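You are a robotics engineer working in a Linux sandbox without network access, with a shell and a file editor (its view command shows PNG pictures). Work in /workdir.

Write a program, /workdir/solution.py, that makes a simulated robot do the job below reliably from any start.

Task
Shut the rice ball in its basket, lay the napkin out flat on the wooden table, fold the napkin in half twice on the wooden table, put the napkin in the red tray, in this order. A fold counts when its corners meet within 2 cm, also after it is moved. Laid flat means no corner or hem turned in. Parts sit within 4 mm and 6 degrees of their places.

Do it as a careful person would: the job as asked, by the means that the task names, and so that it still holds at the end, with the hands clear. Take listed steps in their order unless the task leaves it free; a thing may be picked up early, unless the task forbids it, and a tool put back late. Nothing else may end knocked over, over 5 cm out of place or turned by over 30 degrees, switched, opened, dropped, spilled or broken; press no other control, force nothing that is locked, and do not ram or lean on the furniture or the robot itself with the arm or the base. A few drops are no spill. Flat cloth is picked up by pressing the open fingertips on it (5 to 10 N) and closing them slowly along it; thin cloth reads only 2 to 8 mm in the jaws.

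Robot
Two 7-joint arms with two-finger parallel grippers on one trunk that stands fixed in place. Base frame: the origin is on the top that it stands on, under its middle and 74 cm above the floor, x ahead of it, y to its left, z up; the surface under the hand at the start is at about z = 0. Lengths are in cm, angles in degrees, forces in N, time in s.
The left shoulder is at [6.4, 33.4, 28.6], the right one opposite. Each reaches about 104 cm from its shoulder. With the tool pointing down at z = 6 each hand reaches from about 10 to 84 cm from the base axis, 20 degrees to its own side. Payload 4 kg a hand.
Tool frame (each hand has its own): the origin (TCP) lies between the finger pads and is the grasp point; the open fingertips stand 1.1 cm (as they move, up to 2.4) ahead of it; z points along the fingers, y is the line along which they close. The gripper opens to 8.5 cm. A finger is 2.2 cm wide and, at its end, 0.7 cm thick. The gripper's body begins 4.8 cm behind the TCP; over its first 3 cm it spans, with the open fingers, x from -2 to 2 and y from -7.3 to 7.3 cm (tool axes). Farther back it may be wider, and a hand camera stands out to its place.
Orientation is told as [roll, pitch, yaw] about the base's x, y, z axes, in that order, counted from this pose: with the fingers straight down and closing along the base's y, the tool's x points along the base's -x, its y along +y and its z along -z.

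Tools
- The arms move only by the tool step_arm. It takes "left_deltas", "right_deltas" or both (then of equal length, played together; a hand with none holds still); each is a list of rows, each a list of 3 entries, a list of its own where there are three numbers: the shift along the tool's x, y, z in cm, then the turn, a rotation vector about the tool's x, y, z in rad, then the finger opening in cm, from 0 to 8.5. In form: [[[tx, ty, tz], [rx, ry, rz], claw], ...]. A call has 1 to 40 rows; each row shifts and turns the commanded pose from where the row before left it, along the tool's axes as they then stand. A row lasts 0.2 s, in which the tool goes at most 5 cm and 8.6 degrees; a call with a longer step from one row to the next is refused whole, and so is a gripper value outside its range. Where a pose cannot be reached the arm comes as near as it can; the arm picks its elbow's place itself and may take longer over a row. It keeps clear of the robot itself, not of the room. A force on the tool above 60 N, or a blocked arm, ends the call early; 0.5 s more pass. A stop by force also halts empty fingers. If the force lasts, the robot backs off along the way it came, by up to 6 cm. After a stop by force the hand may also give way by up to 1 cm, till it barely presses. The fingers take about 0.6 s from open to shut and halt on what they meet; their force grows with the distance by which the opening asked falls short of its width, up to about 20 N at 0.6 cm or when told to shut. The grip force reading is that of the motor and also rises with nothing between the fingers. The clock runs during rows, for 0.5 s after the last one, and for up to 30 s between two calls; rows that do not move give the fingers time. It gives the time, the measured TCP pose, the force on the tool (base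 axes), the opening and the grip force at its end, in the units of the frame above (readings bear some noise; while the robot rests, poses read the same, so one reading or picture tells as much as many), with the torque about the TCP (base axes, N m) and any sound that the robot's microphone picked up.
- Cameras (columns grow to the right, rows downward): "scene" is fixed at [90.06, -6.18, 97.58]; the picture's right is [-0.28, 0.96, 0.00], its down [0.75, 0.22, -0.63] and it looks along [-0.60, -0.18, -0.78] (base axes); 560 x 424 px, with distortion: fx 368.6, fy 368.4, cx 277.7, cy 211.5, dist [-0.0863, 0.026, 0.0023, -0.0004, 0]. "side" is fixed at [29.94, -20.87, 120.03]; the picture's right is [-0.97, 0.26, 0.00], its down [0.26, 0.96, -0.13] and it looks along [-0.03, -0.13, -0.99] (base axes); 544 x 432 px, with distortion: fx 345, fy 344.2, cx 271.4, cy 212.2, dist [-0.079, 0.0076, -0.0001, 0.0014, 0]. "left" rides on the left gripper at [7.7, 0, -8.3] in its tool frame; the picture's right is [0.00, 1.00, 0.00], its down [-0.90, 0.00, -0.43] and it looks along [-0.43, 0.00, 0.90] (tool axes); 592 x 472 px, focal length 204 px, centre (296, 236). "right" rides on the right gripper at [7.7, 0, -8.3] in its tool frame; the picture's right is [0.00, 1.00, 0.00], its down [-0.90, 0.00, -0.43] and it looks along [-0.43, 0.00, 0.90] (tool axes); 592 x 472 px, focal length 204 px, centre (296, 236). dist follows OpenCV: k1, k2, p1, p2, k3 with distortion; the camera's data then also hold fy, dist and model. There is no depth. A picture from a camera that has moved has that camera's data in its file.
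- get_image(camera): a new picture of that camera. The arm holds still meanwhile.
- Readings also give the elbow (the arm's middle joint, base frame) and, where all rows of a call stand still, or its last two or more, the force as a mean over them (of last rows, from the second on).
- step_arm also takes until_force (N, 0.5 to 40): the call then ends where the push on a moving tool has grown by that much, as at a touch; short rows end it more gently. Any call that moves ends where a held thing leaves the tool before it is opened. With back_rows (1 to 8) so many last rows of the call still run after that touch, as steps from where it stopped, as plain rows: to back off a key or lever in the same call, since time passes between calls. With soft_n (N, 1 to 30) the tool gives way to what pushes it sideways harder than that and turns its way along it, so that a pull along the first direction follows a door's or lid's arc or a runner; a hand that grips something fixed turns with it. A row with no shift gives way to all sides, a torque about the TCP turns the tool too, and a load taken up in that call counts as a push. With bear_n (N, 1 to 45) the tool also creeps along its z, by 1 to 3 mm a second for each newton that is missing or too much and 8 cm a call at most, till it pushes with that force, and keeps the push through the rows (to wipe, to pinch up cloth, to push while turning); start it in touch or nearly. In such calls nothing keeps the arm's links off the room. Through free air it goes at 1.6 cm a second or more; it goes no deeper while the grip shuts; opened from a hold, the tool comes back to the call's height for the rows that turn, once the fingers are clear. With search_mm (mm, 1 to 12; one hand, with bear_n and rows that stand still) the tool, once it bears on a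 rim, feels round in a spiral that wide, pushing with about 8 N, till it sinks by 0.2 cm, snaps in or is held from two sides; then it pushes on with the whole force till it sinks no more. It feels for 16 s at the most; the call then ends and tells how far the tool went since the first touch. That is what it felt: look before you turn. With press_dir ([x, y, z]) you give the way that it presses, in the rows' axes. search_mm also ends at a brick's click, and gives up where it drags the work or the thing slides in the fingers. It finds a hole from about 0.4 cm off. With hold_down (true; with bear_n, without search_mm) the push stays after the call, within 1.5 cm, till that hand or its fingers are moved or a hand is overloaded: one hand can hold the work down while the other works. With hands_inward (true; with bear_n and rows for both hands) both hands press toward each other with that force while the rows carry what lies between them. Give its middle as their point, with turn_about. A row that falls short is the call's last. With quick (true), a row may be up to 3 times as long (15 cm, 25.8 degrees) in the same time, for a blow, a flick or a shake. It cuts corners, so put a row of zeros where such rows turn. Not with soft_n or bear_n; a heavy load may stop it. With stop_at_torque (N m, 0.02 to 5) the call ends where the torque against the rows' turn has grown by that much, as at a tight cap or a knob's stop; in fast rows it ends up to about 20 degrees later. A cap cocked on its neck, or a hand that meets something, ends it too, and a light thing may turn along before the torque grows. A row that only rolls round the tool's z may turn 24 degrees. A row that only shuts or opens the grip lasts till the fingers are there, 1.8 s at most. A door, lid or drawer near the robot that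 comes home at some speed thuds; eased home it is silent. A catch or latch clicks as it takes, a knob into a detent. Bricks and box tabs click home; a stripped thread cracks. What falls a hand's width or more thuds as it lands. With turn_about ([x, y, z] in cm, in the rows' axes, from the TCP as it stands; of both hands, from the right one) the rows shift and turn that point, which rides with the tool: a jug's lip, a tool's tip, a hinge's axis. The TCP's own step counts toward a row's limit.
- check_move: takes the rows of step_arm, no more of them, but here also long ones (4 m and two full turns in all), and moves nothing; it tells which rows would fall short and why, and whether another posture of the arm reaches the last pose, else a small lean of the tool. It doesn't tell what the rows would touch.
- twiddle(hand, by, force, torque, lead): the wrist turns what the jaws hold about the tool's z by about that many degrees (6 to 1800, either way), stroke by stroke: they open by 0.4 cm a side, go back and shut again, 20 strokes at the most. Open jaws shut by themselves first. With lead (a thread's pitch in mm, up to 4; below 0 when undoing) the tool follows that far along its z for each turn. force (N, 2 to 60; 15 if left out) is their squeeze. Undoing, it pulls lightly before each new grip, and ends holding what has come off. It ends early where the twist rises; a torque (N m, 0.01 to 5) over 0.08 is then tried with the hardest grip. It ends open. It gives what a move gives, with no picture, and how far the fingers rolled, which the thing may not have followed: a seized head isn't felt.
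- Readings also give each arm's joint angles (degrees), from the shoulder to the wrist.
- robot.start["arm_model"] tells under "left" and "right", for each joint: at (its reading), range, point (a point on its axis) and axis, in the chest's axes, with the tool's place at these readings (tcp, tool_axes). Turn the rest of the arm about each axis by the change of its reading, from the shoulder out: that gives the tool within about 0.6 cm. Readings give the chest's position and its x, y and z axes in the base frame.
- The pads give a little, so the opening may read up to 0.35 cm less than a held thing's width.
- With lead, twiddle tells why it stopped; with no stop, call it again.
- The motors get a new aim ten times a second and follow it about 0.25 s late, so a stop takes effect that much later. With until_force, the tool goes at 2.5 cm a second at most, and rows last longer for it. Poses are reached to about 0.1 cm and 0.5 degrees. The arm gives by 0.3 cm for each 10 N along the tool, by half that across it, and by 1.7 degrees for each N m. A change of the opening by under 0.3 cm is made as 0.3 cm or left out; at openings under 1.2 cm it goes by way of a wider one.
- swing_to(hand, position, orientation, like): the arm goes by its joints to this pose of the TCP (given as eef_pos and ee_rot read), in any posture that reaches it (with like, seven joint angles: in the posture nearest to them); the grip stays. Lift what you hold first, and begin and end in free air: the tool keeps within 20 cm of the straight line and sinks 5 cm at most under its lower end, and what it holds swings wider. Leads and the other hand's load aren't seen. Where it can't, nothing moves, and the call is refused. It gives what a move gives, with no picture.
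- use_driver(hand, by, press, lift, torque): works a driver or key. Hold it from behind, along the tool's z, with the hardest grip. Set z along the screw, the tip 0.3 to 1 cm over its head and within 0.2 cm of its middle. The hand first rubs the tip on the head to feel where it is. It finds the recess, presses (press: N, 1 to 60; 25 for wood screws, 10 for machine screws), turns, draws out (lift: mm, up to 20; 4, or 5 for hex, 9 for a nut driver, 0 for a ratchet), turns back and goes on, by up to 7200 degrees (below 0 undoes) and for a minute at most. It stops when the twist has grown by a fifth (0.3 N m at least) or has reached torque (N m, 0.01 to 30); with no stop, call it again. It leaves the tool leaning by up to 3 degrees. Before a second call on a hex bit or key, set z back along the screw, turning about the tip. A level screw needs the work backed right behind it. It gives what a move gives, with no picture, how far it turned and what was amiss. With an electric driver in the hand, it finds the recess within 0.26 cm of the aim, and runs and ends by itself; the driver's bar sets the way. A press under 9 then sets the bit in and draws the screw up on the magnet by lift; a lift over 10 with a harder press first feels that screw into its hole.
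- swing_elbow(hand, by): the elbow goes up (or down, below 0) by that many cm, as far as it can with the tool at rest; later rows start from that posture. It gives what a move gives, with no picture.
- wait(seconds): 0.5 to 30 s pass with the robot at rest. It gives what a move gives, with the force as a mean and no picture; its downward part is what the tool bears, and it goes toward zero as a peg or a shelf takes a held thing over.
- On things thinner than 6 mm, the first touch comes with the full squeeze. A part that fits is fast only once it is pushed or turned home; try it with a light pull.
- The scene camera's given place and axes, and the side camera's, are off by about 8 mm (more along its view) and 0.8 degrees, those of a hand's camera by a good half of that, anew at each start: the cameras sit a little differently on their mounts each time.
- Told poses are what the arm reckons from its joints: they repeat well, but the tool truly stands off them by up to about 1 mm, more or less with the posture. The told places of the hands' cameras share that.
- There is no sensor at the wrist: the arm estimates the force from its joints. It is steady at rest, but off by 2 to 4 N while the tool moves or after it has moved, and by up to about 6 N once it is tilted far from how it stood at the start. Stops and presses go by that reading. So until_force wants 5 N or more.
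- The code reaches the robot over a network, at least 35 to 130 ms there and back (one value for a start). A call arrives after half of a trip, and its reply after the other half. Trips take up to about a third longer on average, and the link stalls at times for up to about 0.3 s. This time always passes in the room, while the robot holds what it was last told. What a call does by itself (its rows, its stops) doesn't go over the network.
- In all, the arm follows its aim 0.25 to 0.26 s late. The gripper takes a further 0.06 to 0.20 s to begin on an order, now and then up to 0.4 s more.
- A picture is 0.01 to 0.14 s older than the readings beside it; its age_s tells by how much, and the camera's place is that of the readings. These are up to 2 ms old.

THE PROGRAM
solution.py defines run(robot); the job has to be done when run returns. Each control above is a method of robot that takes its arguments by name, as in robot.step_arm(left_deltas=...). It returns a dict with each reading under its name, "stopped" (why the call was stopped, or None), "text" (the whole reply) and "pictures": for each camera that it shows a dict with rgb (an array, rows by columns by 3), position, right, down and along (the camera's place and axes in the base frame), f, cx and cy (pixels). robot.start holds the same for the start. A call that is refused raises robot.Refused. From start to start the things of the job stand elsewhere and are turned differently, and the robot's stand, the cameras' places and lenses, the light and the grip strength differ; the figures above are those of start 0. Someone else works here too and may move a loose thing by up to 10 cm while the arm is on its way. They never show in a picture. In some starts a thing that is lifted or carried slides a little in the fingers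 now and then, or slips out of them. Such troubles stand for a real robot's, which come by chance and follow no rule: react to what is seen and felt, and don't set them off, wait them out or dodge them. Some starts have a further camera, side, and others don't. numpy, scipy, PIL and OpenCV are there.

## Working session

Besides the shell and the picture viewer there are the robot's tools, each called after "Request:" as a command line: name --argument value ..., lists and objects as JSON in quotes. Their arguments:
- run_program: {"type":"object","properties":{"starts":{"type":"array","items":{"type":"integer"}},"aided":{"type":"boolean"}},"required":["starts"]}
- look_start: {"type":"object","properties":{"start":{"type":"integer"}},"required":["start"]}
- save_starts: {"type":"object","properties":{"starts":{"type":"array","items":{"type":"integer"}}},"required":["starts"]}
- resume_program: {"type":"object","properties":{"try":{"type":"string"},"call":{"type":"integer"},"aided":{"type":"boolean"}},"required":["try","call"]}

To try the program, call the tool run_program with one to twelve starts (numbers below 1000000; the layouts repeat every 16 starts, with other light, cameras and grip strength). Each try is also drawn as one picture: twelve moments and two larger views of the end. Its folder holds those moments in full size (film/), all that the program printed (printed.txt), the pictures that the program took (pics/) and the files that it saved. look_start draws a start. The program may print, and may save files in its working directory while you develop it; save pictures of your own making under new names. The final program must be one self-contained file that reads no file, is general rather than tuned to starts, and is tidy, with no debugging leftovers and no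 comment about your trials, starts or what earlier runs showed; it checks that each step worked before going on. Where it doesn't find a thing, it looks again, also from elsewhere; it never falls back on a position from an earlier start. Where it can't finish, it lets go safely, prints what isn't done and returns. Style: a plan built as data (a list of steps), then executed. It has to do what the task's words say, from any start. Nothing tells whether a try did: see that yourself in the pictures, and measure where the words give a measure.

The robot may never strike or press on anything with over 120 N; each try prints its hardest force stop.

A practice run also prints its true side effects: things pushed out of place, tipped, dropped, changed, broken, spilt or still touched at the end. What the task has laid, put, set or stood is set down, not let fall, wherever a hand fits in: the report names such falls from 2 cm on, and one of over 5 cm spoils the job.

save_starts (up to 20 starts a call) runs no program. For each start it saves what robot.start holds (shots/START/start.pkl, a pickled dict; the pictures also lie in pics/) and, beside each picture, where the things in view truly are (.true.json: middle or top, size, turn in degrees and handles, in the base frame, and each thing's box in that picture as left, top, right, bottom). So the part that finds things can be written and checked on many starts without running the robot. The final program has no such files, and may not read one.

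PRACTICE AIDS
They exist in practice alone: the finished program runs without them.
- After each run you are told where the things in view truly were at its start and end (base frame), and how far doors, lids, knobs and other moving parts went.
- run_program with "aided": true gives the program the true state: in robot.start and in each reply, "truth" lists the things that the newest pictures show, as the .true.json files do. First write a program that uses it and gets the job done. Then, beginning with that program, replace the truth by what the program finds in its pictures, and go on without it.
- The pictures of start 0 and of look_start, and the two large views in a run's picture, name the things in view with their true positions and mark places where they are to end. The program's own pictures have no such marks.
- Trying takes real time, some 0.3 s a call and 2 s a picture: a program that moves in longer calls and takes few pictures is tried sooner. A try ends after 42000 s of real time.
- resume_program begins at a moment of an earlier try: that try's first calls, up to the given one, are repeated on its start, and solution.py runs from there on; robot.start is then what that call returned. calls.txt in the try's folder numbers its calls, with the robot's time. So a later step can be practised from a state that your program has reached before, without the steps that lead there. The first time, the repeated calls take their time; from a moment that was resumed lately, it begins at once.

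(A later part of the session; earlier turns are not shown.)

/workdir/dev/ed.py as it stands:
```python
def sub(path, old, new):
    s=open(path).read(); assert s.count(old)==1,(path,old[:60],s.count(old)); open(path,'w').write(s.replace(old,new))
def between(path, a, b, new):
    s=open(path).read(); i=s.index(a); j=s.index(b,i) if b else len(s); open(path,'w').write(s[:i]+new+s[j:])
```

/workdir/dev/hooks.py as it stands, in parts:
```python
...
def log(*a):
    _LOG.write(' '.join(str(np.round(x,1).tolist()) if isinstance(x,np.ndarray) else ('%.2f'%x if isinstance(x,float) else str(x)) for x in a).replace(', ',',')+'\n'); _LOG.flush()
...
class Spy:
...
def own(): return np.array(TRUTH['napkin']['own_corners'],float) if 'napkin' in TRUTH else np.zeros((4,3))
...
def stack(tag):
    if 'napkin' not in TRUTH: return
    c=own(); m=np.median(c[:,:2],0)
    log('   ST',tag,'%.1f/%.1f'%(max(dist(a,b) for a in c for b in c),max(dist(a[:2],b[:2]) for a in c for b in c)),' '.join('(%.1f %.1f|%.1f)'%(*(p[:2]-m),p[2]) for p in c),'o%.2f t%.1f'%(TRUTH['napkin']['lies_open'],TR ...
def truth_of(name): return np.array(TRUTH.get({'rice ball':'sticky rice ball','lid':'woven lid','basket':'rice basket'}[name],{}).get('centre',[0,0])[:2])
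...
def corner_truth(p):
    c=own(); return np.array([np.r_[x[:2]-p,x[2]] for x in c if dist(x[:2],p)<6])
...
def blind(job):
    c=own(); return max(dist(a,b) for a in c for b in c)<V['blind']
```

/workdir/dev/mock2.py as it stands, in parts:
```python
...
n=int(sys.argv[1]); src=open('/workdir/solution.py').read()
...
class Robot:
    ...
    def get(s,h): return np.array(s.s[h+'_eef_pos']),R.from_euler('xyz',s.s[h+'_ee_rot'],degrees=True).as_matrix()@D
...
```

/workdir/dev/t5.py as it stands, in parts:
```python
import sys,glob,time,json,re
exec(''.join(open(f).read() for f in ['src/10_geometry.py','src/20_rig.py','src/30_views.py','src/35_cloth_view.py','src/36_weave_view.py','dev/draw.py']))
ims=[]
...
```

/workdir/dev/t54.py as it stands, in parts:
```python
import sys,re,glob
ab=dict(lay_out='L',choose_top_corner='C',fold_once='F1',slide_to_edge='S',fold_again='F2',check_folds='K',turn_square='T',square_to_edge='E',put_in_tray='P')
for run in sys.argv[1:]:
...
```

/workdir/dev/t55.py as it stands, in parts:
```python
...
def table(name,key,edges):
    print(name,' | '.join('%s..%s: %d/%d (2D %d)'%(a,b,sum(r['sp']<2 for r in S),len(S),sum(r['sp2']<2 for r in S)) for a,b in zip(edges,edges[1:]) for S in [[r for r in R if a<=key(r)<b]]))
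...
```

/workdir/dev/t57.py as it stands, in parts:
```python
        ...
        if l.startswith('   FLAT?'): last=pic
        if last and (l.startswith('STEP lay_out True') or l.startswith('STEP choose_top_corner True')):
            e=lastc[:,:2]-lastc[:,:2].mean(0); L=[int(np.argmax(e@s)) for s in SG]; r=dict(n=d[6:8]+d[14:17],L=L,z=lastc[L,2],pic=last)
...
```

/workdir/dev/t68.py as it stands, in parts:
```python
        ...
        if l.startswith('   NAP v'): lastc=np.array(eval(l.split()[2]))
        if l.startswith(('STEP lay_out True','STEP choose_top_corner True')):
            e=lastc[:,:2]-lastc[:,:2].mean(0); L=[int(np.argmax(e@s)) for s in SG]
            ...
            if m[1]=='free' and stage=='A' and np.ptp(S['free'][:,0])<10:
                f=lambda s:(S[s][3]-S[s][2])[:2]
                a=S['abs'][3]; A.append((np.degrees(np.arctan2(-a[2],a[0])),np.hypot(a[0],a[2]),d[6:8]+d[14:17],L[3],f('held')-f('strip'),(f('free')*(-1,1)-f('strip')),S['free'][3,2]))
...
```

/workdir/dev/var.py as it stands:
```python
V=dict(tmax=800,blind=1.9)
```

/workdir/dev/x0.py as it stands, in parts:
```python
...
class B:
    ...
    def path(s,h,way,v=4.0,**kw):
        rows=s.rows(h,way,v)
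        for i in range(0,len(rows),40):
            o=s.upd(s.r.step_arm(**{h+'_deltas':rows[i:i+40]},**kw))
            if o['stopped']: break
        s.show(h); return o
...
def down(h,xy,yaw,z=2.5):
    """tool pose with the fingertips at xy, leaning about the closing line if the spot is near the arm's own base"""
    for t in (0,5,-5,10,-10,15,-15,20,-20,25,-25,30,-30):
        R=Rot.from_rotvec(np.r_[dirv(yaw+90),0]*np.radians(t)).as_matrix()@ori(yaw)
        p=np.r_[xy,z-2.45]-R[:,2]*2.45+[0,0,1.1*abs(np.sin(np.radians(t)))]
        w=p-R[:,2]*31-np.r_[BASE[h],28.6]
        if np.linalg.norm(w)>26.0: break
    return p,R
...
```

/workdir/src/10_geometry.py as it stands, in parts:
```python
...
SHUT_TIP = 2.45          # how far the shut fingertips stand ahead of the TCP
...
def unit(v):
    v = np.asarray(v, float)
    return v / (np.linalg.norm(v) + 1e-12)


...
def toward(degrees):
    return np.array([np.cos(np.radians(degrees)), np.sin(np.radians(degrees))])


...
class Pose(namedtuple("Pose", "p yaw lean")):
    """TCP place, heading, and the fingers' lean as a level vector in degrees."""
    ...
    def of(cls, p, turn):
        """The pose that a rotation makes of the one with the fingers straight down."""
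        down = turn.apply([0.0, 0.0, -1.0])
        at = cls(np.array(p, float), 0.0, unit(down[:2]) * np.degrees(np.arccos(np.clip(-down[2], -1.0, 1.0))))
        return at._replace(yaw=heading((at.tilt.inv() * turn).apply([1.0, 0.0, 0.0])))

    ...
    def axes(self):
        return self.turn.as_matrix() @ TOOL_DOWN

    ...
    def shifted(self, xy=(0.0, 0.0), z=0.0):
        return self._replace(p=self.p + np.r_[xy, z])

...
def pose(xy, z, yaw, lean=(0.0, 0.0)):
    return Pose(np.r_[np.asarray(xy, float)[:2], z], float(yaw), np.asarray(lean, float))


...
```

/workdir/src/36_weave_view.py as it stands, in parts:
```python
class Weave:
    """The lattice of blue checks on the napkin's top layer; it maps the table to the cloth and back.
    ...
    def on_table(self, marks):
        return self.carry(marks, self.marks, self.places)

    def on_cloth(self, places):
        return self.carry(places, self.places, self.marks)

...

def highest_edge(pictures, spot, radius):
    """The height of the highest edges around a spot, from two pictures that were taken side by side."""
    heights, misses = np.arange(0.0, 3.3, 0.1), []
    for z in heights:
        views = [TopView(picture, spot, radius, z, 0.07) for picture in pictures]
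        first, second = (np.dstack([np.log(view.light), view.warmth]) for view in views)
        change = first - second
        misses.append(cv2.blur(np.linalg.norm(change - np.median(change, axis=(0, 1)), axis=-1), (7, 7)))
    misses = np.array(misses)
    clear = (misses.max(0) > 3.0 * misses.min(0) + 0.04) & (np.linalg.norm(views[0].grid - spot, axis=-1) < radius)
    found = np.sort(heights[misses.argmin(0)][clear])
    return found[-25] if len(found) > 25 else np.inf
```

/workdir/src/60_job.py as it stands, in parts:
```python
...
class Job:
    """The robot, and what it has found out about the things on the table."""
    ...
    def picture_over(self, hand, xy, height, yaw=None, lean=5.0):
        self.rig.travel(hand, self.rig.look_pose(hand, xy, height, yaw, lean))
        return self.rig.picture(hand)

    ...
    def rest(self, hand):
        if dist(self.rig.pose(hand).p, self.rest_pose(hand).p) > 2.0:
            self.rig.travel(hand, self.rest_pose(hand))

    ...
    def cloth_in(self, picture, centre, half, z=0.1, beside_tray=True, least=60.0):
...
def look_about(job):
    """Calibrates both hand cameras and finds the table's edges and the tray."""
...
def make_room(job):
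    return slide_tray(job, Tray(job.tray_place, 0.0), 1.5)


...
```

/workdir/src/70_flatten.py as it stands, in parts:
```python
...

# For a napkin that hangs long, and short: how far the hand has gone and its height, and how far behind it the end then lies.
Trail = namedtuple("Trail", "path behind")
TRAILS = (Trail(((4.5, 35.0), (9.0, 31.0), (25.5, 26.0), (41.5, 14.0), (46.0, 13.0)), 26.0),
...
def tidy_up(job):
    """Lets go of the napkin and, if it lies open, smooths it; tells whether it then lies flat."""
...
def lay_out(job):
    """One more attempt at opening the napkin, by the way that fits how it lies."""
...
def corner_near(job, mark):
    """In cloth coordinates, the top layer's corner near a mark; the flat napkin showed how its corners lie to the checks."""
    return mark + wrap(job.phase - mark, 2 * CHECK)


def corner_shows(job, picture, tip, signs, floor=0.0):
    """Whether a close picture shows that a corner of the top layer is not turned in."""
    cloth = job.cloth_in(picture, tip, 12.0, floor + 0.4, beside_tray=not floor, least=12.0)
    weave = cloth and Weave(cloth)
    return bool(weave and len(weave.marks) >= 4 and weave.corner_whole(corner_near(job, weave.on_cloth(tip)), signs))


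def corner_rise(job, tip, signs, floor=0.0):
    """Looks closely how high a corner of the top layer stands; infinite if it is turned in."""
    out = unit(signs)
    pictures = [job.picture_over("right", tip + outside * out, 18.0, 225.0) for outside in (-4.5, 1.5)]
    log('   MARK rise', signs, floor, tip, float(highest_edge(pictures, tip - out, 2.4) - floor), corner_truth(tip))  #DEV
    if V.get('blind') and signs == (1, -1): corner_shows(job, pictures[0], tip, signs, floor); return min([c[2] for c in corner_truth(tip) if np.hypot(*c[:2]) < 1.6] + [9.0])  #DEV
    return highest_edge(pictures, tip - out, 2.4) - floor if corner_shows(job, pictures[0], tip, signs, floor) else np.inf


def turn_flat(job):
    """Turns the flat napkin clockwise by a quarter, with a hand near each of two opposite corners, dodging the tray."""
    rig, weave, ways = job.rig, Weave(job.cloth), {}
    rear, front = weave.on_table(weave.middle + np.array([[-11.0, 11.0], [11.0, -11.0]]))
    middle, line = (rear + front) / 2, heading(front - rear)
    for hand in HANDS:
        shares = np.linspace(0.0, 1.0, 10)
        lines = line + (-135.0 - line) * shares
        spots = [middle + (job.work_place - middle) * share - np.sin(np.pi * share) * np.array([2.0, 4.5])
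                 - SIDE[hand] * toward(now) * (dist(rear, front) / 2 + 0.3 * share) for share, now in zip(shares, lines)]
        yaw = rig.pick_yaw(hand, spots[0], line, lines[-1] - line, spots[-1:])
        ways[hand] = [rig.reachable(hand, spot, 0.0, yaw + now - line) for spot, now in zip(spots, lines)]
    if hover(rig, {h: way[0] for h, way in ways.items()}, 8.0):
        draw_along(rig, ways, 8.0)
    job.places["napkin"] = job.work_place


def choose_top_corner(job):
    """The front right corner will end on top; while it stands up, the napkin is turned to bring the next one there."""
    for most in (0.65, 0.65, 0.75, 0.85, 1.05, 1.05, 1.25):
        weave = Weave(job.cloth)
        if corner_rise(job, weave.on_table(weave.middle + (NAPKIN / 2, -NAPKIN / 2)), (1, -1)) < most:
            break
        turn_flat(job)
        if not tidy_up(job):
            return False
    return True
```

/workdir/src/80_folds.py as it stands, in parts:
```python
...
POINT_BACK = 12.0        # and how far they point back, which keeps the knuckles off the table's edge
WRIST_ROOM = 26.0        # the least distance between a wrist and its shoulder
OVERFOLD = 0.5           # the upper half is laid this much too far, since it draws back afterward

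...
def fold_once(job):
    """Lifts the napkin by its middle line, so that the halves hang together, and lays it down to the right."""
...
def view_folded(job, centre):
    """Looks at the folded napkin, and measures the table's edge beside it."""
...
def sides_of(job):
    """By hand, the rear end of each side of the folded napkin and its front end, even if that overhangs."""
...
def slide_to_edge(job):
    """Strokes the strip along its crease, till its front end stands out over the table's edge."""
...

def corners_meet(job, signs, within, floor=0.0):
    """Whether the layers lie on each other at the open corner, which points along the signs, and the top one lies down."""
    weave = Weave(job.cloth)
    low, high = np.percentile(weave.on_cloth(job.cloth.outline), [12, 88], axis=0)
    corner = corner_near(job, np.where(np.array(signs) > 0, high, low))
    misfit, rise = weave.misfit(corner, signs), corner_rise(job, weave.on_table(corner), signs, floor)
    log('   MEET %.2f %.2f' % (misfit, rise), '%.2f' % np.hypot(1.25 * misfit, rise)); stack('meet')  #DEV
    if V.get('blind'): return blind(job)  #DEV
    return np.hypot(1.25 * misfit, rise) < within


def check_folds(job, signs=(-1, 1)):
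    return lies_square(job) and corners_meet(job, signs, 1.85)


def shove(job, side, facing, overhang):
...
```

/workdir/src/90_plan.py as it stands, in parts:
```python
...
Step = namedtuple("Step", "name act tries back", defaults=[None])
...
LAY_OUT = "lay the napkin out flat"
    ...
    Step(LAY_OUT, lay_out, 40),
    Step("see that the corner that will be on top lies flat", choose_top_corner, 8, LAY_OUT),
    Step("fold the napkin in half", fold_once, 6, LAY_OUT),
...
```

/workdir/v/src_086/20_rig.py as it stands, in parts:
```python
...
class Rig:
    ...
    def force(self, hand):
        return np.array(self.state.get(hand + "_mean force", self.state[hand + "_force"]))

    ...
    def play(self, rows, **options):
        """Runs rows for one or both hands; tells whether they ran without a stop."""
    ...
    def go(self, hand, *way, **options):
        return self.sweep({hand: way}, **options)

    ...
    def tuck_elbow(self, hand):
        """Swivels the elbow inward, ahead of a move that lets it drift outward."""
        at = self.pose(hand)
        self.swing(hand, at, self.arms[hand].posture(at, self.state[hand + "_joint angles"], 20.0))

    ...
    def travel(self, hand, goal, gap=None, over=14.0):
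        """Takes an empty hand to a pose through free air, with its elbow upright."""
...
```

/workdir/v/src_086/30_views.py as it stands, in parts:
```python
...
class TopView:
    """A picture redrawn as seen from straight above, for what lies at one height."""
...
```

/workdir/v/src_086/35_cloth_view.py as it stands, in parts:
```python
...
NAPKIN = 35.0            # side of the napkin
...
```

```bash
cd /workdir; sed -i "s/f=lambda s:(S\[s\]\[3\]-S\[s\]\[2\])\[:2\]/S.setdefault('held',S['slid']*np.nan); f=lambda s:(S[s][3]-S[s][2])[:2]/" dev/t68.py; python3 dev/t68.py 072 075 076 085 088
```

```text
 26 2.3 85224 c3 nan,nan>.1,.0|.6    27 2.2 76196 c2 nan,nan>.2,.1|.9    28 2.3 88251 c0 -.2,.1>-.2,.0|.4
 28 2.1 85221 c1 nan,nan>-.1,.3|1.2    30 1.8 88250 c1 -.1,.1>-.5,.3|1.0    31 2.2 72178 c1 nan,nan>-.4,.3|.7
 33 2.2 75195 c2 nan,nan>.3,-.1|.9    34 2.0 85222 c0 nan,nan>.3,.0|1.2    34 2.8 76200 c0 nan,nan>-.5,-.3|.7
 37 2.3 72176 c0 nan,nan>-.2,.1|.6    37 2.3 85225 c1 nan,nan>-.5,-.1|1.2    37 2.3 88242 c1 -1.7,.3>-1.5,.3|.5
 38 2.6 75187 c2 nan,nan>.0,.7|1.0    39 2.2 75192 c1 nan,nan>.2,-.2|1.4    39 2.5 72182 c2 nan,nan>-.3,-.1|1.3
 39 2.5 76205 c1 nan,nan>.1,-.3|.5    40 2.7 88246 c3 -1.6,.3>-1.4,.3|1.0    42 2.1 85223 c2 nan,nan>-.2,1.6|2.2
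 42 2.2 76203 c2 nan,nan>.1,-.2|1.8    43 2.7 88250 c1 -.4,-.4>-.3,-.4|1.0    44 2.2 75185 c0 nan,nan>1.2,.3|1.3
 44 2.3 75184 c0 nan,nan>.2,.1|1.2    44 2.4 85217 c3 nan,nan>.4,-.7|.8    46 2.7 72183 c3 nan,nan>-.1,.2|1.3
 47 2.9 76204 c1 nan,nan>-1.1,-1.1|1.6    47 2.6 72183 c3 nan,nan>-.2,.0|.5    47 2.6 76201 c0 nan,nan>-.2,-.4|1.5
 48 3.1 72175 c2 nan,nan>-.2,-.3|.1    50 2.9 88244 c1 -2.7,-.1>-1.6,-.1|.6    50 2.7 75188 c3 nan,nan>.3,.0|.6
 50 2.6 75186 c3 nan,nan>-.1,-.3|1.0    51 2.5 76202 c3 nan,nan>.3,-.4|.7    52 3.3 88242 c2 -2.8,-.2>-1.2,-.5|1.7
 52 2.7 72182 c3 nan,nan>-.0,-.4|.5    53 1.7 75194 c0 nan,nan>-.4,-1.0|1.9    56 1.3 85216 c1 nan,nan>.2,-.1|1.5
 56 1.7 72180 c2 nan,nan>-.3,-.9|2.0    57 2.3 85220 c2 nan,nan>-1.0,-.3|1.7    60 2.3 88246 c3 -1.6,-1.1>-1.1,-1.4|1.3
 62 2.5 75191 c0 nan,nan>-.2,1.6|.9    64 2.7 88244 c0 -1.7,-1.4>-1.0,-1.2|1.7    69 3.0 88243 c1 -2.1,-1.1>-1.2,-1.6|1.1
 70 2.5 72178 c1 nan,nan>-2.0,-1.4|1.7    71 2.9 85219 c3 nan,nan>-1.0,-.7|1.8    78 2.8 85216 c3 nan,nan>-2.5,-2.0|1.8
 83 2.7 85216 c3 nan,nan>-1.8,-1.5|1.9
71
 26 2.3 75186 c0 nan,nan>.2,.0|.5    27 2.2 76197 c3 nan,nan>-.2,-.1|.5    27 1.7 85221 c0 nan,nan>.2,-.2|.5
 29 2.2 75194 c1 nan,nan>.5,-.2|.7    31 1.9 88247 c3 .0,-.1>.3,-.2|.5    34 2.0 75191 c0 nan,nan>-.4,-.2|1.0
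 34 2.0 75192 c0 nan,nan>.5,-.6|.6    34 2.0 85220 c1 nan,nan>.3,-.1|.5    34 2.3 76205 c0 nan,nan>-.6,.2|.8
 35 1.9 85224 c0 nan,nan>.3,-.3|.5    36 2.0 76201 c3 nan,nan>-.2,.0|.5    36 2.5 75188 c0 nan,nan>.1,.1|.5
 37 1.8 76203 c3 nan,nan>-.1,-.2|.5    38 2.0 76202 c0 nan,nan>-.9,.1|.5    39 1.7 72179 c3 nan,nan>-.5,-.0|.6
 39 1.7 75195 c3 nan,nan>.2,-.2|.5    40 2.0 76199 c3 nan,nan>-.2,-.2|.5    41 2.3 76206 c3 nan,nan>.4,.1|.5
 44 1.7 88248 c0 -.4,-.2>-.1,-.2|.5    44 2.2 75193 c3 nan,nan>.2,-.2|.5    46 1.9 72182 c0 nan,nan>.2,-.0|.5
 46 1.9 75190 c3 nan,nan>-.9,-.0|.8    47 3.1 85218 c3 nan,nan>-.1,-.3|.5    50 2.0 76196 c3 nan,nan>.4,-.2|.5
 51 1.7 72183 c2 nan,nan>.1,.0|.5    54 1.6 88249 c2 -.5,-.1>.3,-.1|.5    55 1.5 88245 c3 -1.2,-1.2>-.7,-1.5|.5
 72 2.4 76204 c2 nan,nan>-1.9,-.8|.5
47
```

```bash
cd /workdir; grep -n -A22 "def take(self)" v/src_086/80_folds.py; grep -n "SWEEP\|SCOOP\|GRASP" v/src_086/80_folds.py; python3 dev/t68.py 086; grep -h -E "ST (slid|held)|PINCH \[[0-9.,]*\]$|STEP (slide_to|bring)" runs/086*/log.txt | cut -c1-110 | head -60
```

```text
188:    def take(self):
189-        """Closes the jaws on both corners; if that fails, it leaves the hands clear of the cloth.
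190-
191-        The jaws reach in deep and close on their way out, which sweeps up corners that droop.
192-        """
193-        rig, sweep = self.rig, REACH_IN - self.hold
194-        way_in = [(self.beside(self.spots, ahead, aside), -1.3) for ahead, aside in ((1.0, 4.5), (0.0, 2.8), (0.0, -sweep))]
195-        if not rig.travel_all({h: flank_pose(rig, h, way_in[0][0][h], 9.0, self.way) for h in HANDS}, gap=7.5):
196-            return False
197-        for hand in HANDS:
198-            rig.tuck_elbow(hand)
199-        stack('slid'); log('   MARK abs', own())  #DEV
200-        if self.follow(way_in, 2.0, until_force=10.0):
201-            rig.fingers(HANDS, np.linspace(6.7, 2.8, 6), {h: (0.0, 0.0, 0.8) for h in HANDS})
202-            rel(rig, 'closing')  #DEV
203-            rig.fingers(HANDS, np.repeat(np.linspace(2.4, 0.8, 5), 2), {h: np.r_[self.way * 0.2 + self.out[h] * sweep, 0.5] for h in HANDS})
204-            rig.fingers(HANDS, [0.0, 0.0])
205-            log('   PINCH', [rig.gap(h) for h in HANDS]); log('   MARK abs', own()); rel(rig, 'held'); stack('held')  #DEV
206-            if holding(rig, HANDS):
207-                return True
208-        self.release()
209-        return False
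210-
 30 1.8 86231 c2 -.3,-.1>.1,-.1|.7    37 2.3 86236 c2 -.3,-.2>-.4,-.2|1.1    37 2.3 86237 c1 -1.3,-1.1>-.9,-1.1|1.0
 38 2.7 86227 c2 -.5,-.2>-.5,-.1|.1    39 2.4 86226 c2 .9,.4>.8,.3|.8    46 2.1 86230 c1 -.9,.1>-.5,.0|.5
 60 1.7 86232 c0 -1.3,1.6>-1.4,1.8|1.9    63 3.0 86230 c1 -.1,-.9>-.9,-1.7|1.3    81 1.5 86233 c1 -1.9,-1.1>-1.3,-1.6|1.4
12
 32 2.3 86226 c3 .0,-.2>.2,-.1|.5    32 1.7 86231 c3 .0,.0>.5,.0|.5    38 2.1 86234 c0 -.1,-.2>.2,-.2|.5
 46 1.7 86236 c3 -1.6,-.9>-1.2,-1.3|.5    56 1.7 86235 c3 -1.1,-.9>-.4,-.4|.4
6
STEP slide_to_edge True t=435 call 243
   ST slid 34.8/34.7 (-17.2 0.1|1.6) (17.2 -0.0|-1.4) (17.3 1.2|-1.5) (-17.4 -0.1|1.3) o0.50 t1.6
   PINCH [0.21,0.21]
   ST held 35.2/35.2 (-16.6 -0.1|1.6) (16.5 0.1|0.7) (18.4 1.6|1.8) (-16.8 -0.3|1.3) o0.50 t1.8
STEP bring_tray True t=554 call 301
   ST slid 2.1/1.8 (0.0 -0.1|-1.3) (-0.1 -1.0|-0.3) (1.0 0.4|-1.4) (-0.2 0.1|-1.2) o0.27 t1.5
   PINCH [0.32,0.59]
   ST held 2.3/2.1 (0.1 -0.1|1.3) (-0.5 -0.8|1.0) (1.4 0.3|1.8) (-0.1 0.1|1.4) o0.26 t1.9
STEP slide_to_edge True t=329 call 182
   ST slid 34.0/33.9 (-16.4 -0.0|0.1) (-17.1 0.0|0.5) (16.9 0.8|-2.0) (16.5 -0.1|-2.1) o0.48 t1.1
   PINCH [0.17,0.24]
   ST held 33.9/33.9 (-15.8 0.9|0.1) (-16.3 0.9|0.5) (17.5 -1.0|0.7) (15.8 -1.9|-1.8) o0.48 t2.6
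STEP slide_to_edge True t=710 call 369
   ST slid 34.8/34.6 (-17.3 -0.9|1.9) (17.3 0.4|-0.3) (17.2 0.1|-2.2) (-17.2 -0.1|0.1) o0.49 t1.9
   PINCH [0.24,0.0]
   ST held 34.7/34.7 (-17.1 -1.1|1.9) (17.1 2.6|2.2) (17.6 0.2|1.3) (-17.1 -0.2|0.1) o0.48 t2.2
STEP slide_to_edge True t=766 call 385
   ST slid 34.9/34.8 (-17.2 -1.8|1.9) (17.4 2.1|-0.2) (17.2 0.9|-1.7) (-17.2 -0.9|0.1) o0.48 t1.9
   PINCH [0.24,0.31]
   ST held 35.2/35.2 (-17.5 -0.7|1.9) (17.5 0.5|0.4) (17.6 0.0|-0.5) (-17.6 0.0|0.1) o0.49 t1.9
STEP slide_to_edge True t=483 call 257
   ST slid 34.7/34.7 (-17.2 -0.0|0.1) (-16.7 0.1|0.2) (17.5 0.7|-1.3) (16.7 -1.1|-0.5) o0.49 t1.4
   PINCH [0.0,0.19]
   ST held 34.3/34.3 (-17.1 1.1|0.1) (-16.5 1.2|0.3) (17.1 -1.0|-2.3) (16.5 -3.0|-1.8) o0.49 t1.8
STEP slide_to_edge True t=567 call 287
   ST slid 35.0/35.0 (-17.2 1.2|0.1) (-16.7 1.2|0.4) (17.8 -1.2|-0.3) (16.6 -3.0|-0.1) o0.50 t1.5
   PINCH [0.19,0.16]
   ST held 35.4/35.4 (-17.2 1.4|0.1) (-16.6 1.4|0.3) (18.1 -1.4|1.6) (16.6 -2.6|0.7) o0.50 t1.6
STEP slide_to_edge True t=329 call 175
   ST slid 35.7/35.7 (18.2 0.1|-0.1) (17.2 -0.1|-1.5) (-17.5 -0.3|0.4) (-17.2 0.2|0.1) o0.51 t1.4
   PINCH [0.21,0.21]
   ST held 35.4/35.3 (17.9 0.6|1.7) (17.2 0.4|1.4) (-17.4 -0.8|0.2) (-17.2 -0.4|0.1) o0.50 t1.7
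STEP slide_to_edge True t=583 call 297
   ST slid 35.1/35.1 (17.4 0.5|-1.2) (17.3 0.0|-1.6) (-17.7 -0.4|0.4) (-17.3 -0.1|0.4) o0.48 t1.4
   PINCH [0.0,0.21]
   ST held 34.6/34.6 (17.4 -1.0|-2.0) (16.8 -1.2|-2.6) (-17.1 1.0|0.4) (-16.8 1.1|0.5) o0.49 t2.1
STEP slide_to_edge True t=641 call 313
   ST slid 34.3/34.1 (17.1 -0.9|-2.3) (16.6 -1.2|-2.7) (-17.0 0.9|0.4) (-16.6 1.1|0.4) o0.48 t1.3
   PINCH [0.24,0.21]
   ST held 33.1/33.1 (16.3 -0.5|0.8) (16.4 -1.9|0.1) (-16.6 0.5|0.4) (-16.3 0.8|0.5) o0.47 t2.2
STEP slide_to_edge True t=384 call 210
   ST slid 35.6/35.6 (-17.2 -0.1|0.2) (18.0 0.2|-0.3) (17.2 0.1|-0.9) (-17.6 -1.1|0.1) o0.50 t1.3
   PINCH [0.19,0.25]
   ST held 35.8/35.8 (-17.3 0.5|0.3) (18.0 0.2|1.1) (17.3 -0.1|0.8) (-17.8 -0.4|0.1) o0.50 t1.7
STEP bring_tray True t=506 call 262
   ST slid 1.1/1.1 (0.4 -0.5|-1.1) (-0.0 0.5|-0.9) (0.0 0.1|-0.2) (-0.5 -0.1|-0.9) o0.25 t1.5
   PINCH [0.37,0.4]
   ST held 1.5/1.2 (0.4 -0.7|1.1) (0.2 0.5|1.9) (-0.1 0.1|1.7) (-0.3 -0.1|1.3) o0.26 t2.3
STEP slide_to_edge True t=721 call 373
   ST slid 33.4/33.2 (16.2 0.4|-2.4) (16.9 -0.1|-1.7) (-16.2 0.1|1.8) (-16.3 -0.3|1.7) o0.49 t1.8
   PINCH [0.0,0.16]
   ST held 31.4/30.9 (15.0 0.2|-2.9) (15.5 -3.0|-3.4) (-15.0 0.4|1.6) (-15.3 -0.2|1.8) o0.46 t2.5
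STEP slide_to_edge True t=794 call 396
   ST slid 33.8/33.6 (16.4 -0.1|-1.5) (16.9 -2.9|-1.1) (-16.4 0.6|1.5) (-16.7 0.1|1.8) o0.50 t1.8
   PINCH [0.23,0.21]
   ST held 34.8/34.8 (16.9 -0.4|1.1) (17.5 -2.0|0.4) (-16.9 1.0|1.6) (-17.2 0.4|1.9) o0.50 t1.9
STEP bring_tray True t=904 call 447
   ST slid 2.2/2.0 (0.0 -0.5|1.3) (-1.8 0.1|1.0) (0.2 -0.2|0.2) (0.0 0.3|0.4) o0.25 t2.2
   PINCH [0.31,0.36]
   ST held 1.9/1.9 (0.1 -0.4|1.7) (-1.7 0.2|1.8) (0.1 -0.2|1.7) (-0.1 0.2|1.8) o0.25 t2.1
```

```bash
cd /workdir; cat dev/mock2.py | head -60; cat src/10_geometry.py; cat src/35_cloth_view.py | sed -n 1,50p
```

```text
"""Kinematic stand-in that only exercises code paths: mock.py start"""
import pickle,sys,json,os,copy,numpy as np,cv2
from scipy.spatial.transform import Rotation as R
n=int(sys.argv[1]); src=open('/workdir/solution.py').read()
st=pickle.load(open('/workdir/shots/%d/start.pkl'%n,'rb'))
things={t['name']:t for f in ('scene','left','right') for t in json.load(open('/workdir/shots/%d/pics/000_%s.true.json'%(n,f)))['things']}
os.makedirs('/tmp/mock',exist_ok=True); os.chdir('/tmp/mock'); os.system('rm -f /tmp/mock/*')
G={}; exec(compile(src,'solution.py','exec'),G)
D=np.diag([-1.,1,-1])
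class Robot:
    class Refused(Exception): pass
    def __init__(s):
        s.s={k:v for k,v in st.items() if k!='pictures'}; s.start=dict(st,truth=list(things.values())); s.c=np.array(things['napkin']['centre'][:2]) if not os.environ.get("FLAT") else np.array([35.,-2.]); s.a=0.; s.n=0
        s.arms={h:G['Arm'](st,h) for h in ('left','right')}
    def out(s):
        s.s['time_s']+=0.5; nap=things['napkin']; c,si=np.cos(s.a),np.sin(s.a)
        nap['own_corners']=[[*(s.c+17.5*np.array([c*a-si*b,si*a+c*b])).round(1).tolist(),0.1] for a,b in ((1,1),(-1,1),(-1,-1),(1,-1))]; nap['centre']=[*s.c,0]; nap['lies_open']=1.0 if s.s['time_s']>150 else 0.5
        return dict(copy.deepcopy(s.s),stopped=None,text='',truth=list(things.values()),pictures={})
    def put(s,h,p,M):
        s.s[h+'_eef_pos']=list(map(float,p)); s.s[h+'_ee_rot']=R.from_matrix(M@D).as_euler('xyz',degrees=True).tolist()
        a=s.arms[h]; b=a.bearing(p-M[:,2]*31); yaw=np.degrees(np.arctan2(-M[1,0],-M[0,0])); j=(yaw-b)%360-180
        if abs(j)>172: print('WRIST STOP',h,np.round(p),round(yaw),'call',s.n)
        if np.linalg.norm(p-M[:,2]*31-a.shoulder)<24.5: print('TOO NEAR',h,np.round(p),'call',s.n)
        s.s[h+'_joint angles']=[0]*6+[j*a.axes[0,2]]; s.s[h+'_elbow']=[*(a.base+0.3*((p-M[:,2]*31)[:2]-a.base)),60]
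    def get(s,h): return np.array(s.s[h+'_eef_pos']),R.from_euler('xyz',s.s[h+'_ee_rot'],degrees=True).as_matrix()@D
    def step_arm(s,left_deltas=None,right_deltas=None,**o):
        s.n+=1; json.dumps([left_deltas,right_deltas,o])
        if left_deltas and right_deltas: assert len(left_deltas)==len(right_deltas)
        for h,rows in (('left',left_deltas),('right',right_deltas)):
            if not rows: continue
            assert 1<=len(rows)<=40; p,M=s.get(h)
            for t,r,g in rows:
                assert np.linalg.norm(t)<=5 and np.linalg.norm(r)<=np.radians(8.6) and 0<=g<=8.5,(t,r,g)
                p=p+M@t; M=M@R.from_rotvec(r).as_matrix(); s.put(h,p,M)
                if h=='right' and g==0 and p[2]>40: s.c=np.array([things['wooden table']['top'][0]+19,-4])
            s.s[h+'_finger_gap']=max(g,0.2)
        if 'bear_n' in o: assert 1<=o['bear_n']<=45
        s.s['time_s']+=0.2*len(left_deltas or right_deltas); return s.out()
    def swing_to(s,hand,position,orientation,like=None):
        s.n+=1; print('swing',hand,'call',s.n); s.put(hand,np.array(position),R.from_euler('xyz',orientation,degrees=True).as_matrix()@D); s.s['time_s']+=6; return s.out()
    def swing_elbow(s,hand,by): s.n+=1; return s.out()
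    def wait(s,seconds): s.n+=1; assert seconds>=.5; return s.out()
    def get_image(s,camera):
        s.n+=1; pic=dict(st['pictures'][camera])
        if camera in ('left','right'):
            p,M=s.get(camera); A=np.array([[0,1,0],[-.9026,0,-.4305],[-.4305,0,.9026]])@M.T; c=p+M@[7.7,0,-8.3]
            v,u=np.mgrid[0:472,0:592]; d=np.stack([(u-296)/204,(v-236)/204,np.ones(u.shape)],-1)@A; P=c+d*(-c[2]/np.minimum(d[...,2:],-1e-3))
            q=(P[...,:2]-s.c+17.5)/1.75; ins=(abs(P[...,:2]-s.c)<getattr(s,"half",(17.5,17.5))).all(-1); k=(q//1%2).sum(-1).astype(int)
            im=np.where(ins[...,None],np.array([[235,232,225],[185,185,200],[70,95,175]])[k],[215,175,125]).astype(np.uint8)
            pic.update(rgb=cv2.GaussianBlur(im,(0,0),.7),position=c,right=A[0],down=A[1],along=A[2])
        return dict(s.out(),pictures={camera:pic})
r=Robot(); tb=things['wooden table']['top']; TR=[G['Tray'](np.array(things['red tray']['centre'][:2]),G['wrap'](things['red tray']['yaw'],90))]
P=lambda k:np.array(things[k]['centre'][:2])
G['find_table']=lambda p:G['Table'](tb[0]+39,tb[1]+69.5); G['mount_error']=lambda *a:np.zeros(3)
G['find_tray']=lambda p,t,c,h:TR[0]
G['find_basket']=lambda *a:P('rice basket')
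G['find_ball']=lambda p,t,c,h,foot=.5:P('sticky rice ball' if foot==.5 else 'rice basket')
G['find_lid']=lambda p,t,c,h,foot=.5:P('woven lid' if foot==.5 else 'rice basket')
_step=r.step_arm; HELD=[0]
def step(left_deltas=None,right_deltas=None,**o):
from collections import namedtuple

import cv2
import numpy as np
from scipy.ndimage import gaussian_filter1d, maximum_filter1d
from scipy.optimize import least_squares
from scipy.spatial.transform import Rotation

# ---------------------------------------------------------------- geometry

HANDS = ("left", "right")
SIDE = {"left": 1, "right": -1}
OTHER = {"left": "right", "right": "left"}
TOOL_DOWN = np.diag([-1.0, 1.0, -1.0])
CAMERA_ON_TOOL = np.array([7.7, 0.0, -8.3])
WRIST_TO_TCP = 31.0
SHUT_TIP = 2.45          # how far the shut fingertips stand ahead of the TCP
FINGER_WIDTH = 2.2
FINGER_THICKNESS = 0.7
FINGERTIP_EDGES = np.array([[-1.1, 0.0, 1.1], [0.96, 0.0, 1.1]])     # of the open jaws, far from the camera and near it


class Failed(Exception):
    """A step cannot be finished."""


def unit(v):
    v = np.asarray(v, float)
    return v / (np.linalg.norm(v) + 1e-12)


def dist(a, b):
    return float(np.linalg.norm(np.asarray(a, float) - np.asarray(b, float)))


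def heading(v):
    return float(np.degrees(np.arctan2(v[1], v[0])))


def toward(degrees):
    return np.array([np.cos(np.radians(degrees)), np.sin(np.radians(degrees))])


def left_of(v):
    return np.array([-v[1], v[0]])


def cross(a, b):
    return a[..., 0] * b[..., 1] - a[..., 1] * b[..., 0]


def wrap(angle, period=360.0):
    return (angle + period / 2) % period - period / 2


class Pose(namedtuple("Pose", "p yaw lean")):
    """TCP place, heading, and the fingers' lean as a level vector in degrees."""

    @classmethod
    def of(cls, p, turn):
        """The pose that a rotation makes of the one with the fingers straight down."""
        down = turn.apply([0.0, 0.0, -1.0])
        at = cls(np.array(p, float), 0.0, unit(down[:2]) * np.degrees(np.arccos(np.clip(-down[2], -1.0, 1.0))))
        return at._replace(yaw=heading((at.tilt.inv() * turn).apply([1.0, 0.0, 0.0])))

    @property
    def tilt(self):
        return Rotation.from_rotvec([self.lean[1], -self.lean[0], 0.0], degrees=True)

    @property
    def turn(self):
        return self.tilt * Rotation.from_euler("z", self.yaw, degrees=True)

    @property
    def axes(self):
        return self.turn.as_matrix() @ TOOL_DOWN

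    @property
    def camera(self):
        return self.p + self.axes @ CAMERA_ON_TOOL

    @property
    def tips(self):
        return self.p + self.axes[:, 2] * SHUT_TIP

    def shifted(self, xy=(0.0, 0.0), z=0.0):
        return self._replace(p=self.p + np.r_[xy, z])

    def at_height(self, z):
        return self._replace(p=np.r_[self.p[:2], z])


def pose(xy, z, yaw, lean=(0.0, 0.0)):
    return Pose(np.r_[np.asarray(xy, float)[:2], z], float(yaw), np.asarray(lean, float))


def tip_pose(xy, height, yaw, lean=(0.0, 0.0)):
    """The pose that has the shut fingertips over xy, that high above the table."""
    at = pose(xy, height, yaw, lean)
    edge = FINGER_WIDTH / 2 * abs(at.axes[2, 0]) + FINGER_THICKNESS * abs(at.axes[2, 1])
    return at._replace(p=at.p - at.axes[:, 2] * SHUT_TIP + [0.0, 0.0, edge])


# ---------------------------------------------------------------- seeing the napkin

NAPKIN = 35.0            # side of the napkin
CHECK = NAPKIN / 20      # side of one of its checks

# u and v run along the two edges; match tells how well the checks fit a true corner that lies
# flat, and blue which of the two edges has a blue stripe along it.
Corner = namedtuple("Corner", "tip u v match blue")


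class Cloth:
    """The napkin as one top view shows it."""

    def __init__(self, view, mask):
        self.view, self.mask = view, mask
        self.outline = view.outline(mask)
        self.area = mask.sum() * view.step ** 2
        self.middle = view.grid[mask].mean(0)
        self.depth = view.distance_from(~mask)
        self.corners = sorted(self.find_corners(), key=lambda c: -c.match)

    @classmethod
    def find(cls, view, allowed, least, glossy):
        """The blue checks and the pale ones among them, told by their colour from the wood and from gleams on the tray."""
        usable = view.seen & allowed
        lit = usable & (view.light > 45)
        if lit.sum() < 500:
            return None
        wood = np.percentile(view.warmth[lit], 85)
        blue = view.morph(usable & (view.warmth < wood - 0.95) & (view.rgb[..., 2] > 45), cv2.MORPH_OPEN, 0.2)
        if blue.sum() * view.step ** 2 < least / 5:
            return None
        away = view.distance_from(blue)
        core = view.morph(blue, cv2.MORPH_CLOSE, 2.0)
        white = np.percentile(view.warmth[core], 85)
        around = (lit & (away > 3.5) & (away < 8.0) & (abs(view.warmth - wood) < 0.3)).astype(np.float32)
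        window = (int(20 / view.step),) * 2
        local = (cv2.blur(view.warmth * around, window) + 1e-3 * wood) / (cv2.blur(around, window) + 1e-3)
        bright = view.light > 0.3 * np.percentile(view.light[core], 85)
        pale = usable & (view.warmth < (white + local) / 2) & (away < 3.2) & (bright | core)
        pale &= ~glossy | (view.redness < np.percentile(view.redness[core], 85) + 0.06)
        mask = filled_part(view.morph(pale, cv2.MORPH_OPEN, 0.2), blue)
        return cls(view, mask) if mask.sum() * view.step ** 2 > least else None

    def inside(self, places):
        """How far inside the outline the places lie."""
        return self.view.at(self.depth, places)
```

```bash
cd /workdir; python3 - <<'EOF'
import sys; sys.path.insert(0,'dev')
from ed import *
between('src/36_weave_view.py','def highest_edge',None,'''def highest_edge(pictures, spot, radius, floor):
    """How far above the floor the highest edges around a spot are, from two pictures taken side by side."""
    way, heights, fits = unit((pictures[1]["position"] - pictures[0]["position"])[:2]), np.arange(-0.3, 3.3, 0.1), []
    for z in heights:
        views = [TopView(picture, spot, radius + 0.5, floor + z, 0.07) for picture in pictures]
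        first, second = (np.tensordot(way, np.gradient(np.dstack([np.log(view.light), view.warmth]), view.step, axis=(0, 1)), 1)
                         for view in views)
        shared, total = (cv2.GaussianBlur(power.sum(-1), (0, 0), 2.0) for power in (2 * first * second, first ** 2 + second ** 2))
        fits.append(shared / (total + 0.15))
    clear = (np.max(fits, axis=0) > 0.6) & (np.linalg.norm(views[0].grid - spot, axis=-1) < radius)
    found = np.sort(heights[np.argmax(fits, axis=0)][clear])
    return found[-10] if len(found) > 10 else np.inf
''')
between('src/70_flatten.py','def corner_rise','def turn_flat','''def corner_height(job, signs):
    """How high a corner of the flat napkin stands: seen from farther inside, a raised tip seems to reach farther out."""
    weave, out, sights = Weave(job.cloth), unit(signs), []
    tip = weave.on_table(weave.middle + np.multiply(signs, NAPKIN / 2))
    for inside in (0.0, 18.0):
        picture = job.picture_over("right", tip - inside * out, 18.0, 270.0 - 45.0 * signs[0])
        cloth = job.cloth_in(picture, tip, 9.0, least=12.0)
        if cloth is None:
            return np.inf
        sights.append(((cloth.outline @ out).max(), (tip - picture["position"][:2]) @ out / picture["position"][2]))
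    reach, slope = np.subtract(*sights)
    log('   MARK height', signs, float(reach / slope), float(slope), corner_truth(tip))  #DEV
    return reach / slope


''')
between('src/70_flatten.py','def choose_top_corner',None,'''def choose_lower_half(job):
    """The right half is to go under the left one; while its corners stand up and might be tucked in, the napkin is turned."""
    for front, rear in CORNER_LIMITS:
        if corner_height(job, (1, -1)) < front and corner_height(job, (-1, -1)) < rear:
            return True
        turn_flat(job)
        if not tidy_up(job):
            break
    return False
''')
sub('src/70_flatten.py',"""
# For a napkin that hangs long""","""
# Turn by turn, how high the front and the rear corner of the half that is to go under may stand.
CORNER_LIMITS = ((0.55, 1.1), (0.55, 1.1), (0.7, 1.1), (0.9, 1.1), (1.1, 1.15), (1.1, 1.15), (1.1, 1.15))

# For a napkin that hangs long""")
sub('src/90_plan.py','Step("see that the corner that will be on top lies flat", choose_top_corner, 8, LAY_OUT)','Step("see that the corners that will go under lie flat", choose_lower_half, 12, LAY_OUT)')
between('src/80_folds.py','def corners_meet','def check_folds','''def corners_meet(job, signs, within, floor=0.0):
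    """Whether the layers lie on each other at the open corner, which points along the signs, and the top one lies down."""
    weave, out = Weave(job.cloth), unit(signs)
    low, high = np.percentile(weave.on_cloth(job.cloth.outline), [12, 88], axis=0)
    corner = corner_near(job, np.where(np.array(signs) > 0, high, low))
    tip = weave.on_table(corner)
    pictures = [job.picture_over("right", tip + outside * out, 18.0, 225.0) for outside in (-4.5, 1.5)]
    misfit, rise = weave.misfit(corner, signs), highest_edge(pictures, tip - out, 2.0, floor)
    log('   MARK rise', signs, floor, tip, float(rise), corner_truth(tip)); corner_shows(job, pictures[0], tip, signs, floor)  #DEV
    log('   MEET %.2f %.2f' % (misfit, rise), '%.2f' % np.hypot(1.25 * misfit, rise)); stack('meet')  #DEV
    if V.get('blind'): return blind(job)  #DEV
    return np.hypot(1.25 * misfit, rise) < within and corner_shows(job, pictures[0], tip, signs, floor)


''')
sub('src/80_folds.py','OVERFOLD = 0.5 ','OVERFOLD = 0.9 ')
EOF
sed -i 's/choose_top_corner/choose_lower_half/' dev/mock2.py; sed -i "s/choose_top_corner='C'/choose_top_corner='C',choose_lower_half='C'/" dev/t54.py
sed -i "s/l.startswith('STEP choose_top_corner True')/l.startswith(('STEP choose_top_corner True','STEP choose_lower_half True'))/" dev/t57.py; sed -i "s/'STEP choose_top_corner True'/'STEP choose_top_corner True','STEP choose_lower_half True'/" dev/t68.py
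cat > dev/e_scoop.py <<'EOF'
END=(2.1,.29,1.8,1.8,0,60)
VAR=[[(1.6,-2.86,6,1.89,0,60),END],
 [(3.8,-3.1,8,1.45,0,60),(1.9,-.9,5,2.4,0,60),END],
 [(1.8,-3.1,6.8,1.45,0,60),(1.7,-2.4,5.8,1.6,0,60),(1.5,-1.3,4.2,2.6,0,60),(1.8,-.3,2.9,2.6,0,60),END],
 [(3.8,-3.1,7.5,1.7,-18,70),(1.9,-.9,5,2.4,-18,70),END],
 [(2.2,-3.0,6.5,1.7,-18,70),(2.1,-.8,3.8,1.8,-18,70),END],
 [(3.0,-3.1,7.5,1.45,0,60),(2.5,-2.4,6.5,1.6,0,60),(1.3,-1.3,4.5,2.6,0,60),(1.5,-.3,3,2.6,0,60),END]]
def pad_pose(job,y,a,zc,g,xt,roll,slant):
    turn=pose((0,0),0,-POINT_BACK,toward(-POINT_BACK-90)*slant).turn
    d=turn.apply([0,0,-1.]); turn=Rotation.from_rotvec(d*roll,degrees=True)*turn
    at=Pose.of(np.zeros(3),turn); n=at.axes[:,1]*np.sign(at.axes[2,1]); assert roll==0 or n[0]>0
    tip=np.array([job.table.front+xt,y+a*d[1],zc+a*d[2]])
    return at._replace(p=tip+n*g/2-d*(SHUT_TIP-1.3*(g/8.5)**3))
def trial(job,y,k):
    rig=job.rig; S=np.array(VAR[k],float); first=pad_pose(job,y,*S[0]); out=S[0][0]+4.5
    rig.go('left',first.shifted((2.5,out)),speed=2.5,gap=S[0][2])
    log('   PRE',k,own()-[job.table.front,y,0])
    ok=rig.go('left',first.shifted((0,out)),first,speed=2.0,until_force=10.)
    log('   IN',k,own()-[job.table.front,y,0],ok)
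    if ok:
        line=[p+(q-p)*t for p,q in zip(S,S[1:]) for t in np.linspace(0,1,int((p[2]-q[2])/.45)+1)[1:]]
        poses=[rig.pose('left')]+[pad_pose(job,y,*s) for s in line]
        rows=[[(a.axes.T@(b.p-a.p)).tolist(),Rotation.from_matrix(a.axes.T@b.axes).as_rotvec().tolist(),float(s[2])] for a,b,s in zip(poses,poses[1:],line)]
        rig.play({'left':rows}); rig.asked['left']=1.8
        log('   POST',k,own()-[job.table.front,y,0],rig.force('left'))
    rig.go('left',rig.pose('left').shifted((1.5,0)),rig.pose('left').shifted((2.2,0),-1.5),rig.pose('left').shifted((3.5,2),-1.5),speed=1.5)
def run(robot):
    global OVERHANG
    robot=Spy(robot); job=Job(robot); rig=job.rig; look_about(job); rig.picture('scene')
    job.places['basket']=truth_of('basket'); make_room(job)
    while not lay_out(job):
        if rig.state['time_s']>300: return
    for s in ((1,-1),(-1,-1)): corner_height(job,s)
    if not fold_once(job) and job.lengths is None: return
    for OVERHANG in (2.6,3.2):
        if not slide_to_edge(job): return
        y=sides_of(job)['left'][1][1]; job.rest('right')
        rig.travel('left',pad_pose(job,y,*VAR[0][0]).shifted((2.5,7),9),gap=6.); rig.tuck_elbow('left')
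        log('   OVER',OVERHANG)
        for k in np.random.permutation(len(VAR)): trial(job,y,k)
        rig.rise(['left'],10); view_folded(job,job.cloth.middle)
EOF
dev/bv.sh dev/e_scoop.py ""; sed -n 60,200p dev/mock2.py
```

```text
def step(left_deltas=None,right_deltas=None,**o):
    g0=r.s['left_finger_gap']; out=_step(left_deltas,right_deltas,**o); p=r.s['right_eef_pos']; q=r.s['left_eef_pos']
    if right_deltas:
        g=right_deltas[-1][2]; r.s['right_grasp_force']=9 if g<5.1 else 0
        if g==0 and np.hypot(*(p[:2]-P('woven lid')))<1: HELD[0]=1
        if g>0: HELD[0]=0
        if HELD[0]: r.s['right_finger_gap']=2.16
        if 'until_force' in o and np.hypot(*(p[:2]-P('rice basket')))<1: p[2]=11.2 if HELD[0] else 9.6; return dict(r.out(),stopped='touch')
    if left_deltas and abs(q[2]-3.4)<.01 and not right_deltas and left_deltas[-1][2]==0:
        y=G['Rig'](type('S',(),dict(start=dict(st,**r.s)))).pose('left').yaw-180; TR[0]=G['Tray'](np.array(q[:2])+G['toward'](y+90)*12.3,G['wrap'](y,90))
    return r.out()
r.step_arm=step
globals().update({k:v for k,v in G.items() if k not in ('R','D','P')})
rb=Spy(r); job=Job(rb); job.table=Table(tb[0]+39.85,tb[1]+69.5); TR[0]=job.tray=Tray(job.tray_place,0.); G['front_edge']=lambda p,t,b:t.front
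r.half=(17.5,8.75); r.c=np.array([job.table.front-20.5,-10.5]); view_folded(job,r.c); job.lengths=np.linalg.norm(np.subtract(*job.cloth.ends()),axis=1)
job.phase=np.array([.875,.875]); print('slide',slide_to_edge(job))
r.c=np.array([job.table.front+2.6-17.5,-10.5]); view_folded(job,r.c); print('slide',slide_to_edge(job)); print('fold',fold_again(job))
r.half=(8.75,8.75); r.c=job.places['napkin']; job.phase=np.array([.875,.875]); brush(job,r.c+(-8.75,8.75),unit((-1,1))); [brush(job,job.work_place+17.5*np.array(s),unit(s)) for s in ((1,1),(1,-1),(-1,1),(-1,-1))]; print('check',check_folds(job)); 
_sh=G['shove']
def sh(job,*a): _sh(job,*a); r.c=job.places['napkin']
G['shove']=sh
print('turn',turn_square(job)); print('edge',square_to_edge(job)); print('bring',bring_tray(job))
_l=G['lies_in_tray']
def l(job): r.c=job.tray.middle; return _l(job)
G['lies_in_tray']=l
print('tray',put_in_tray(job)); job.layings=1; print('clear',clear_tray(job))
r.half=(17.5,17.5); r.c=job.work_place; TR[0]=job.tray=Tray(job.tray_place,0.); find_napkin(job); print('choose',choose_lower_half(job)); job.phase=job.phase+1.75; print('choose',choose_top_corner(job))
find_napkin(job); print('TURN'); turn_flat(job); print('done')
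```

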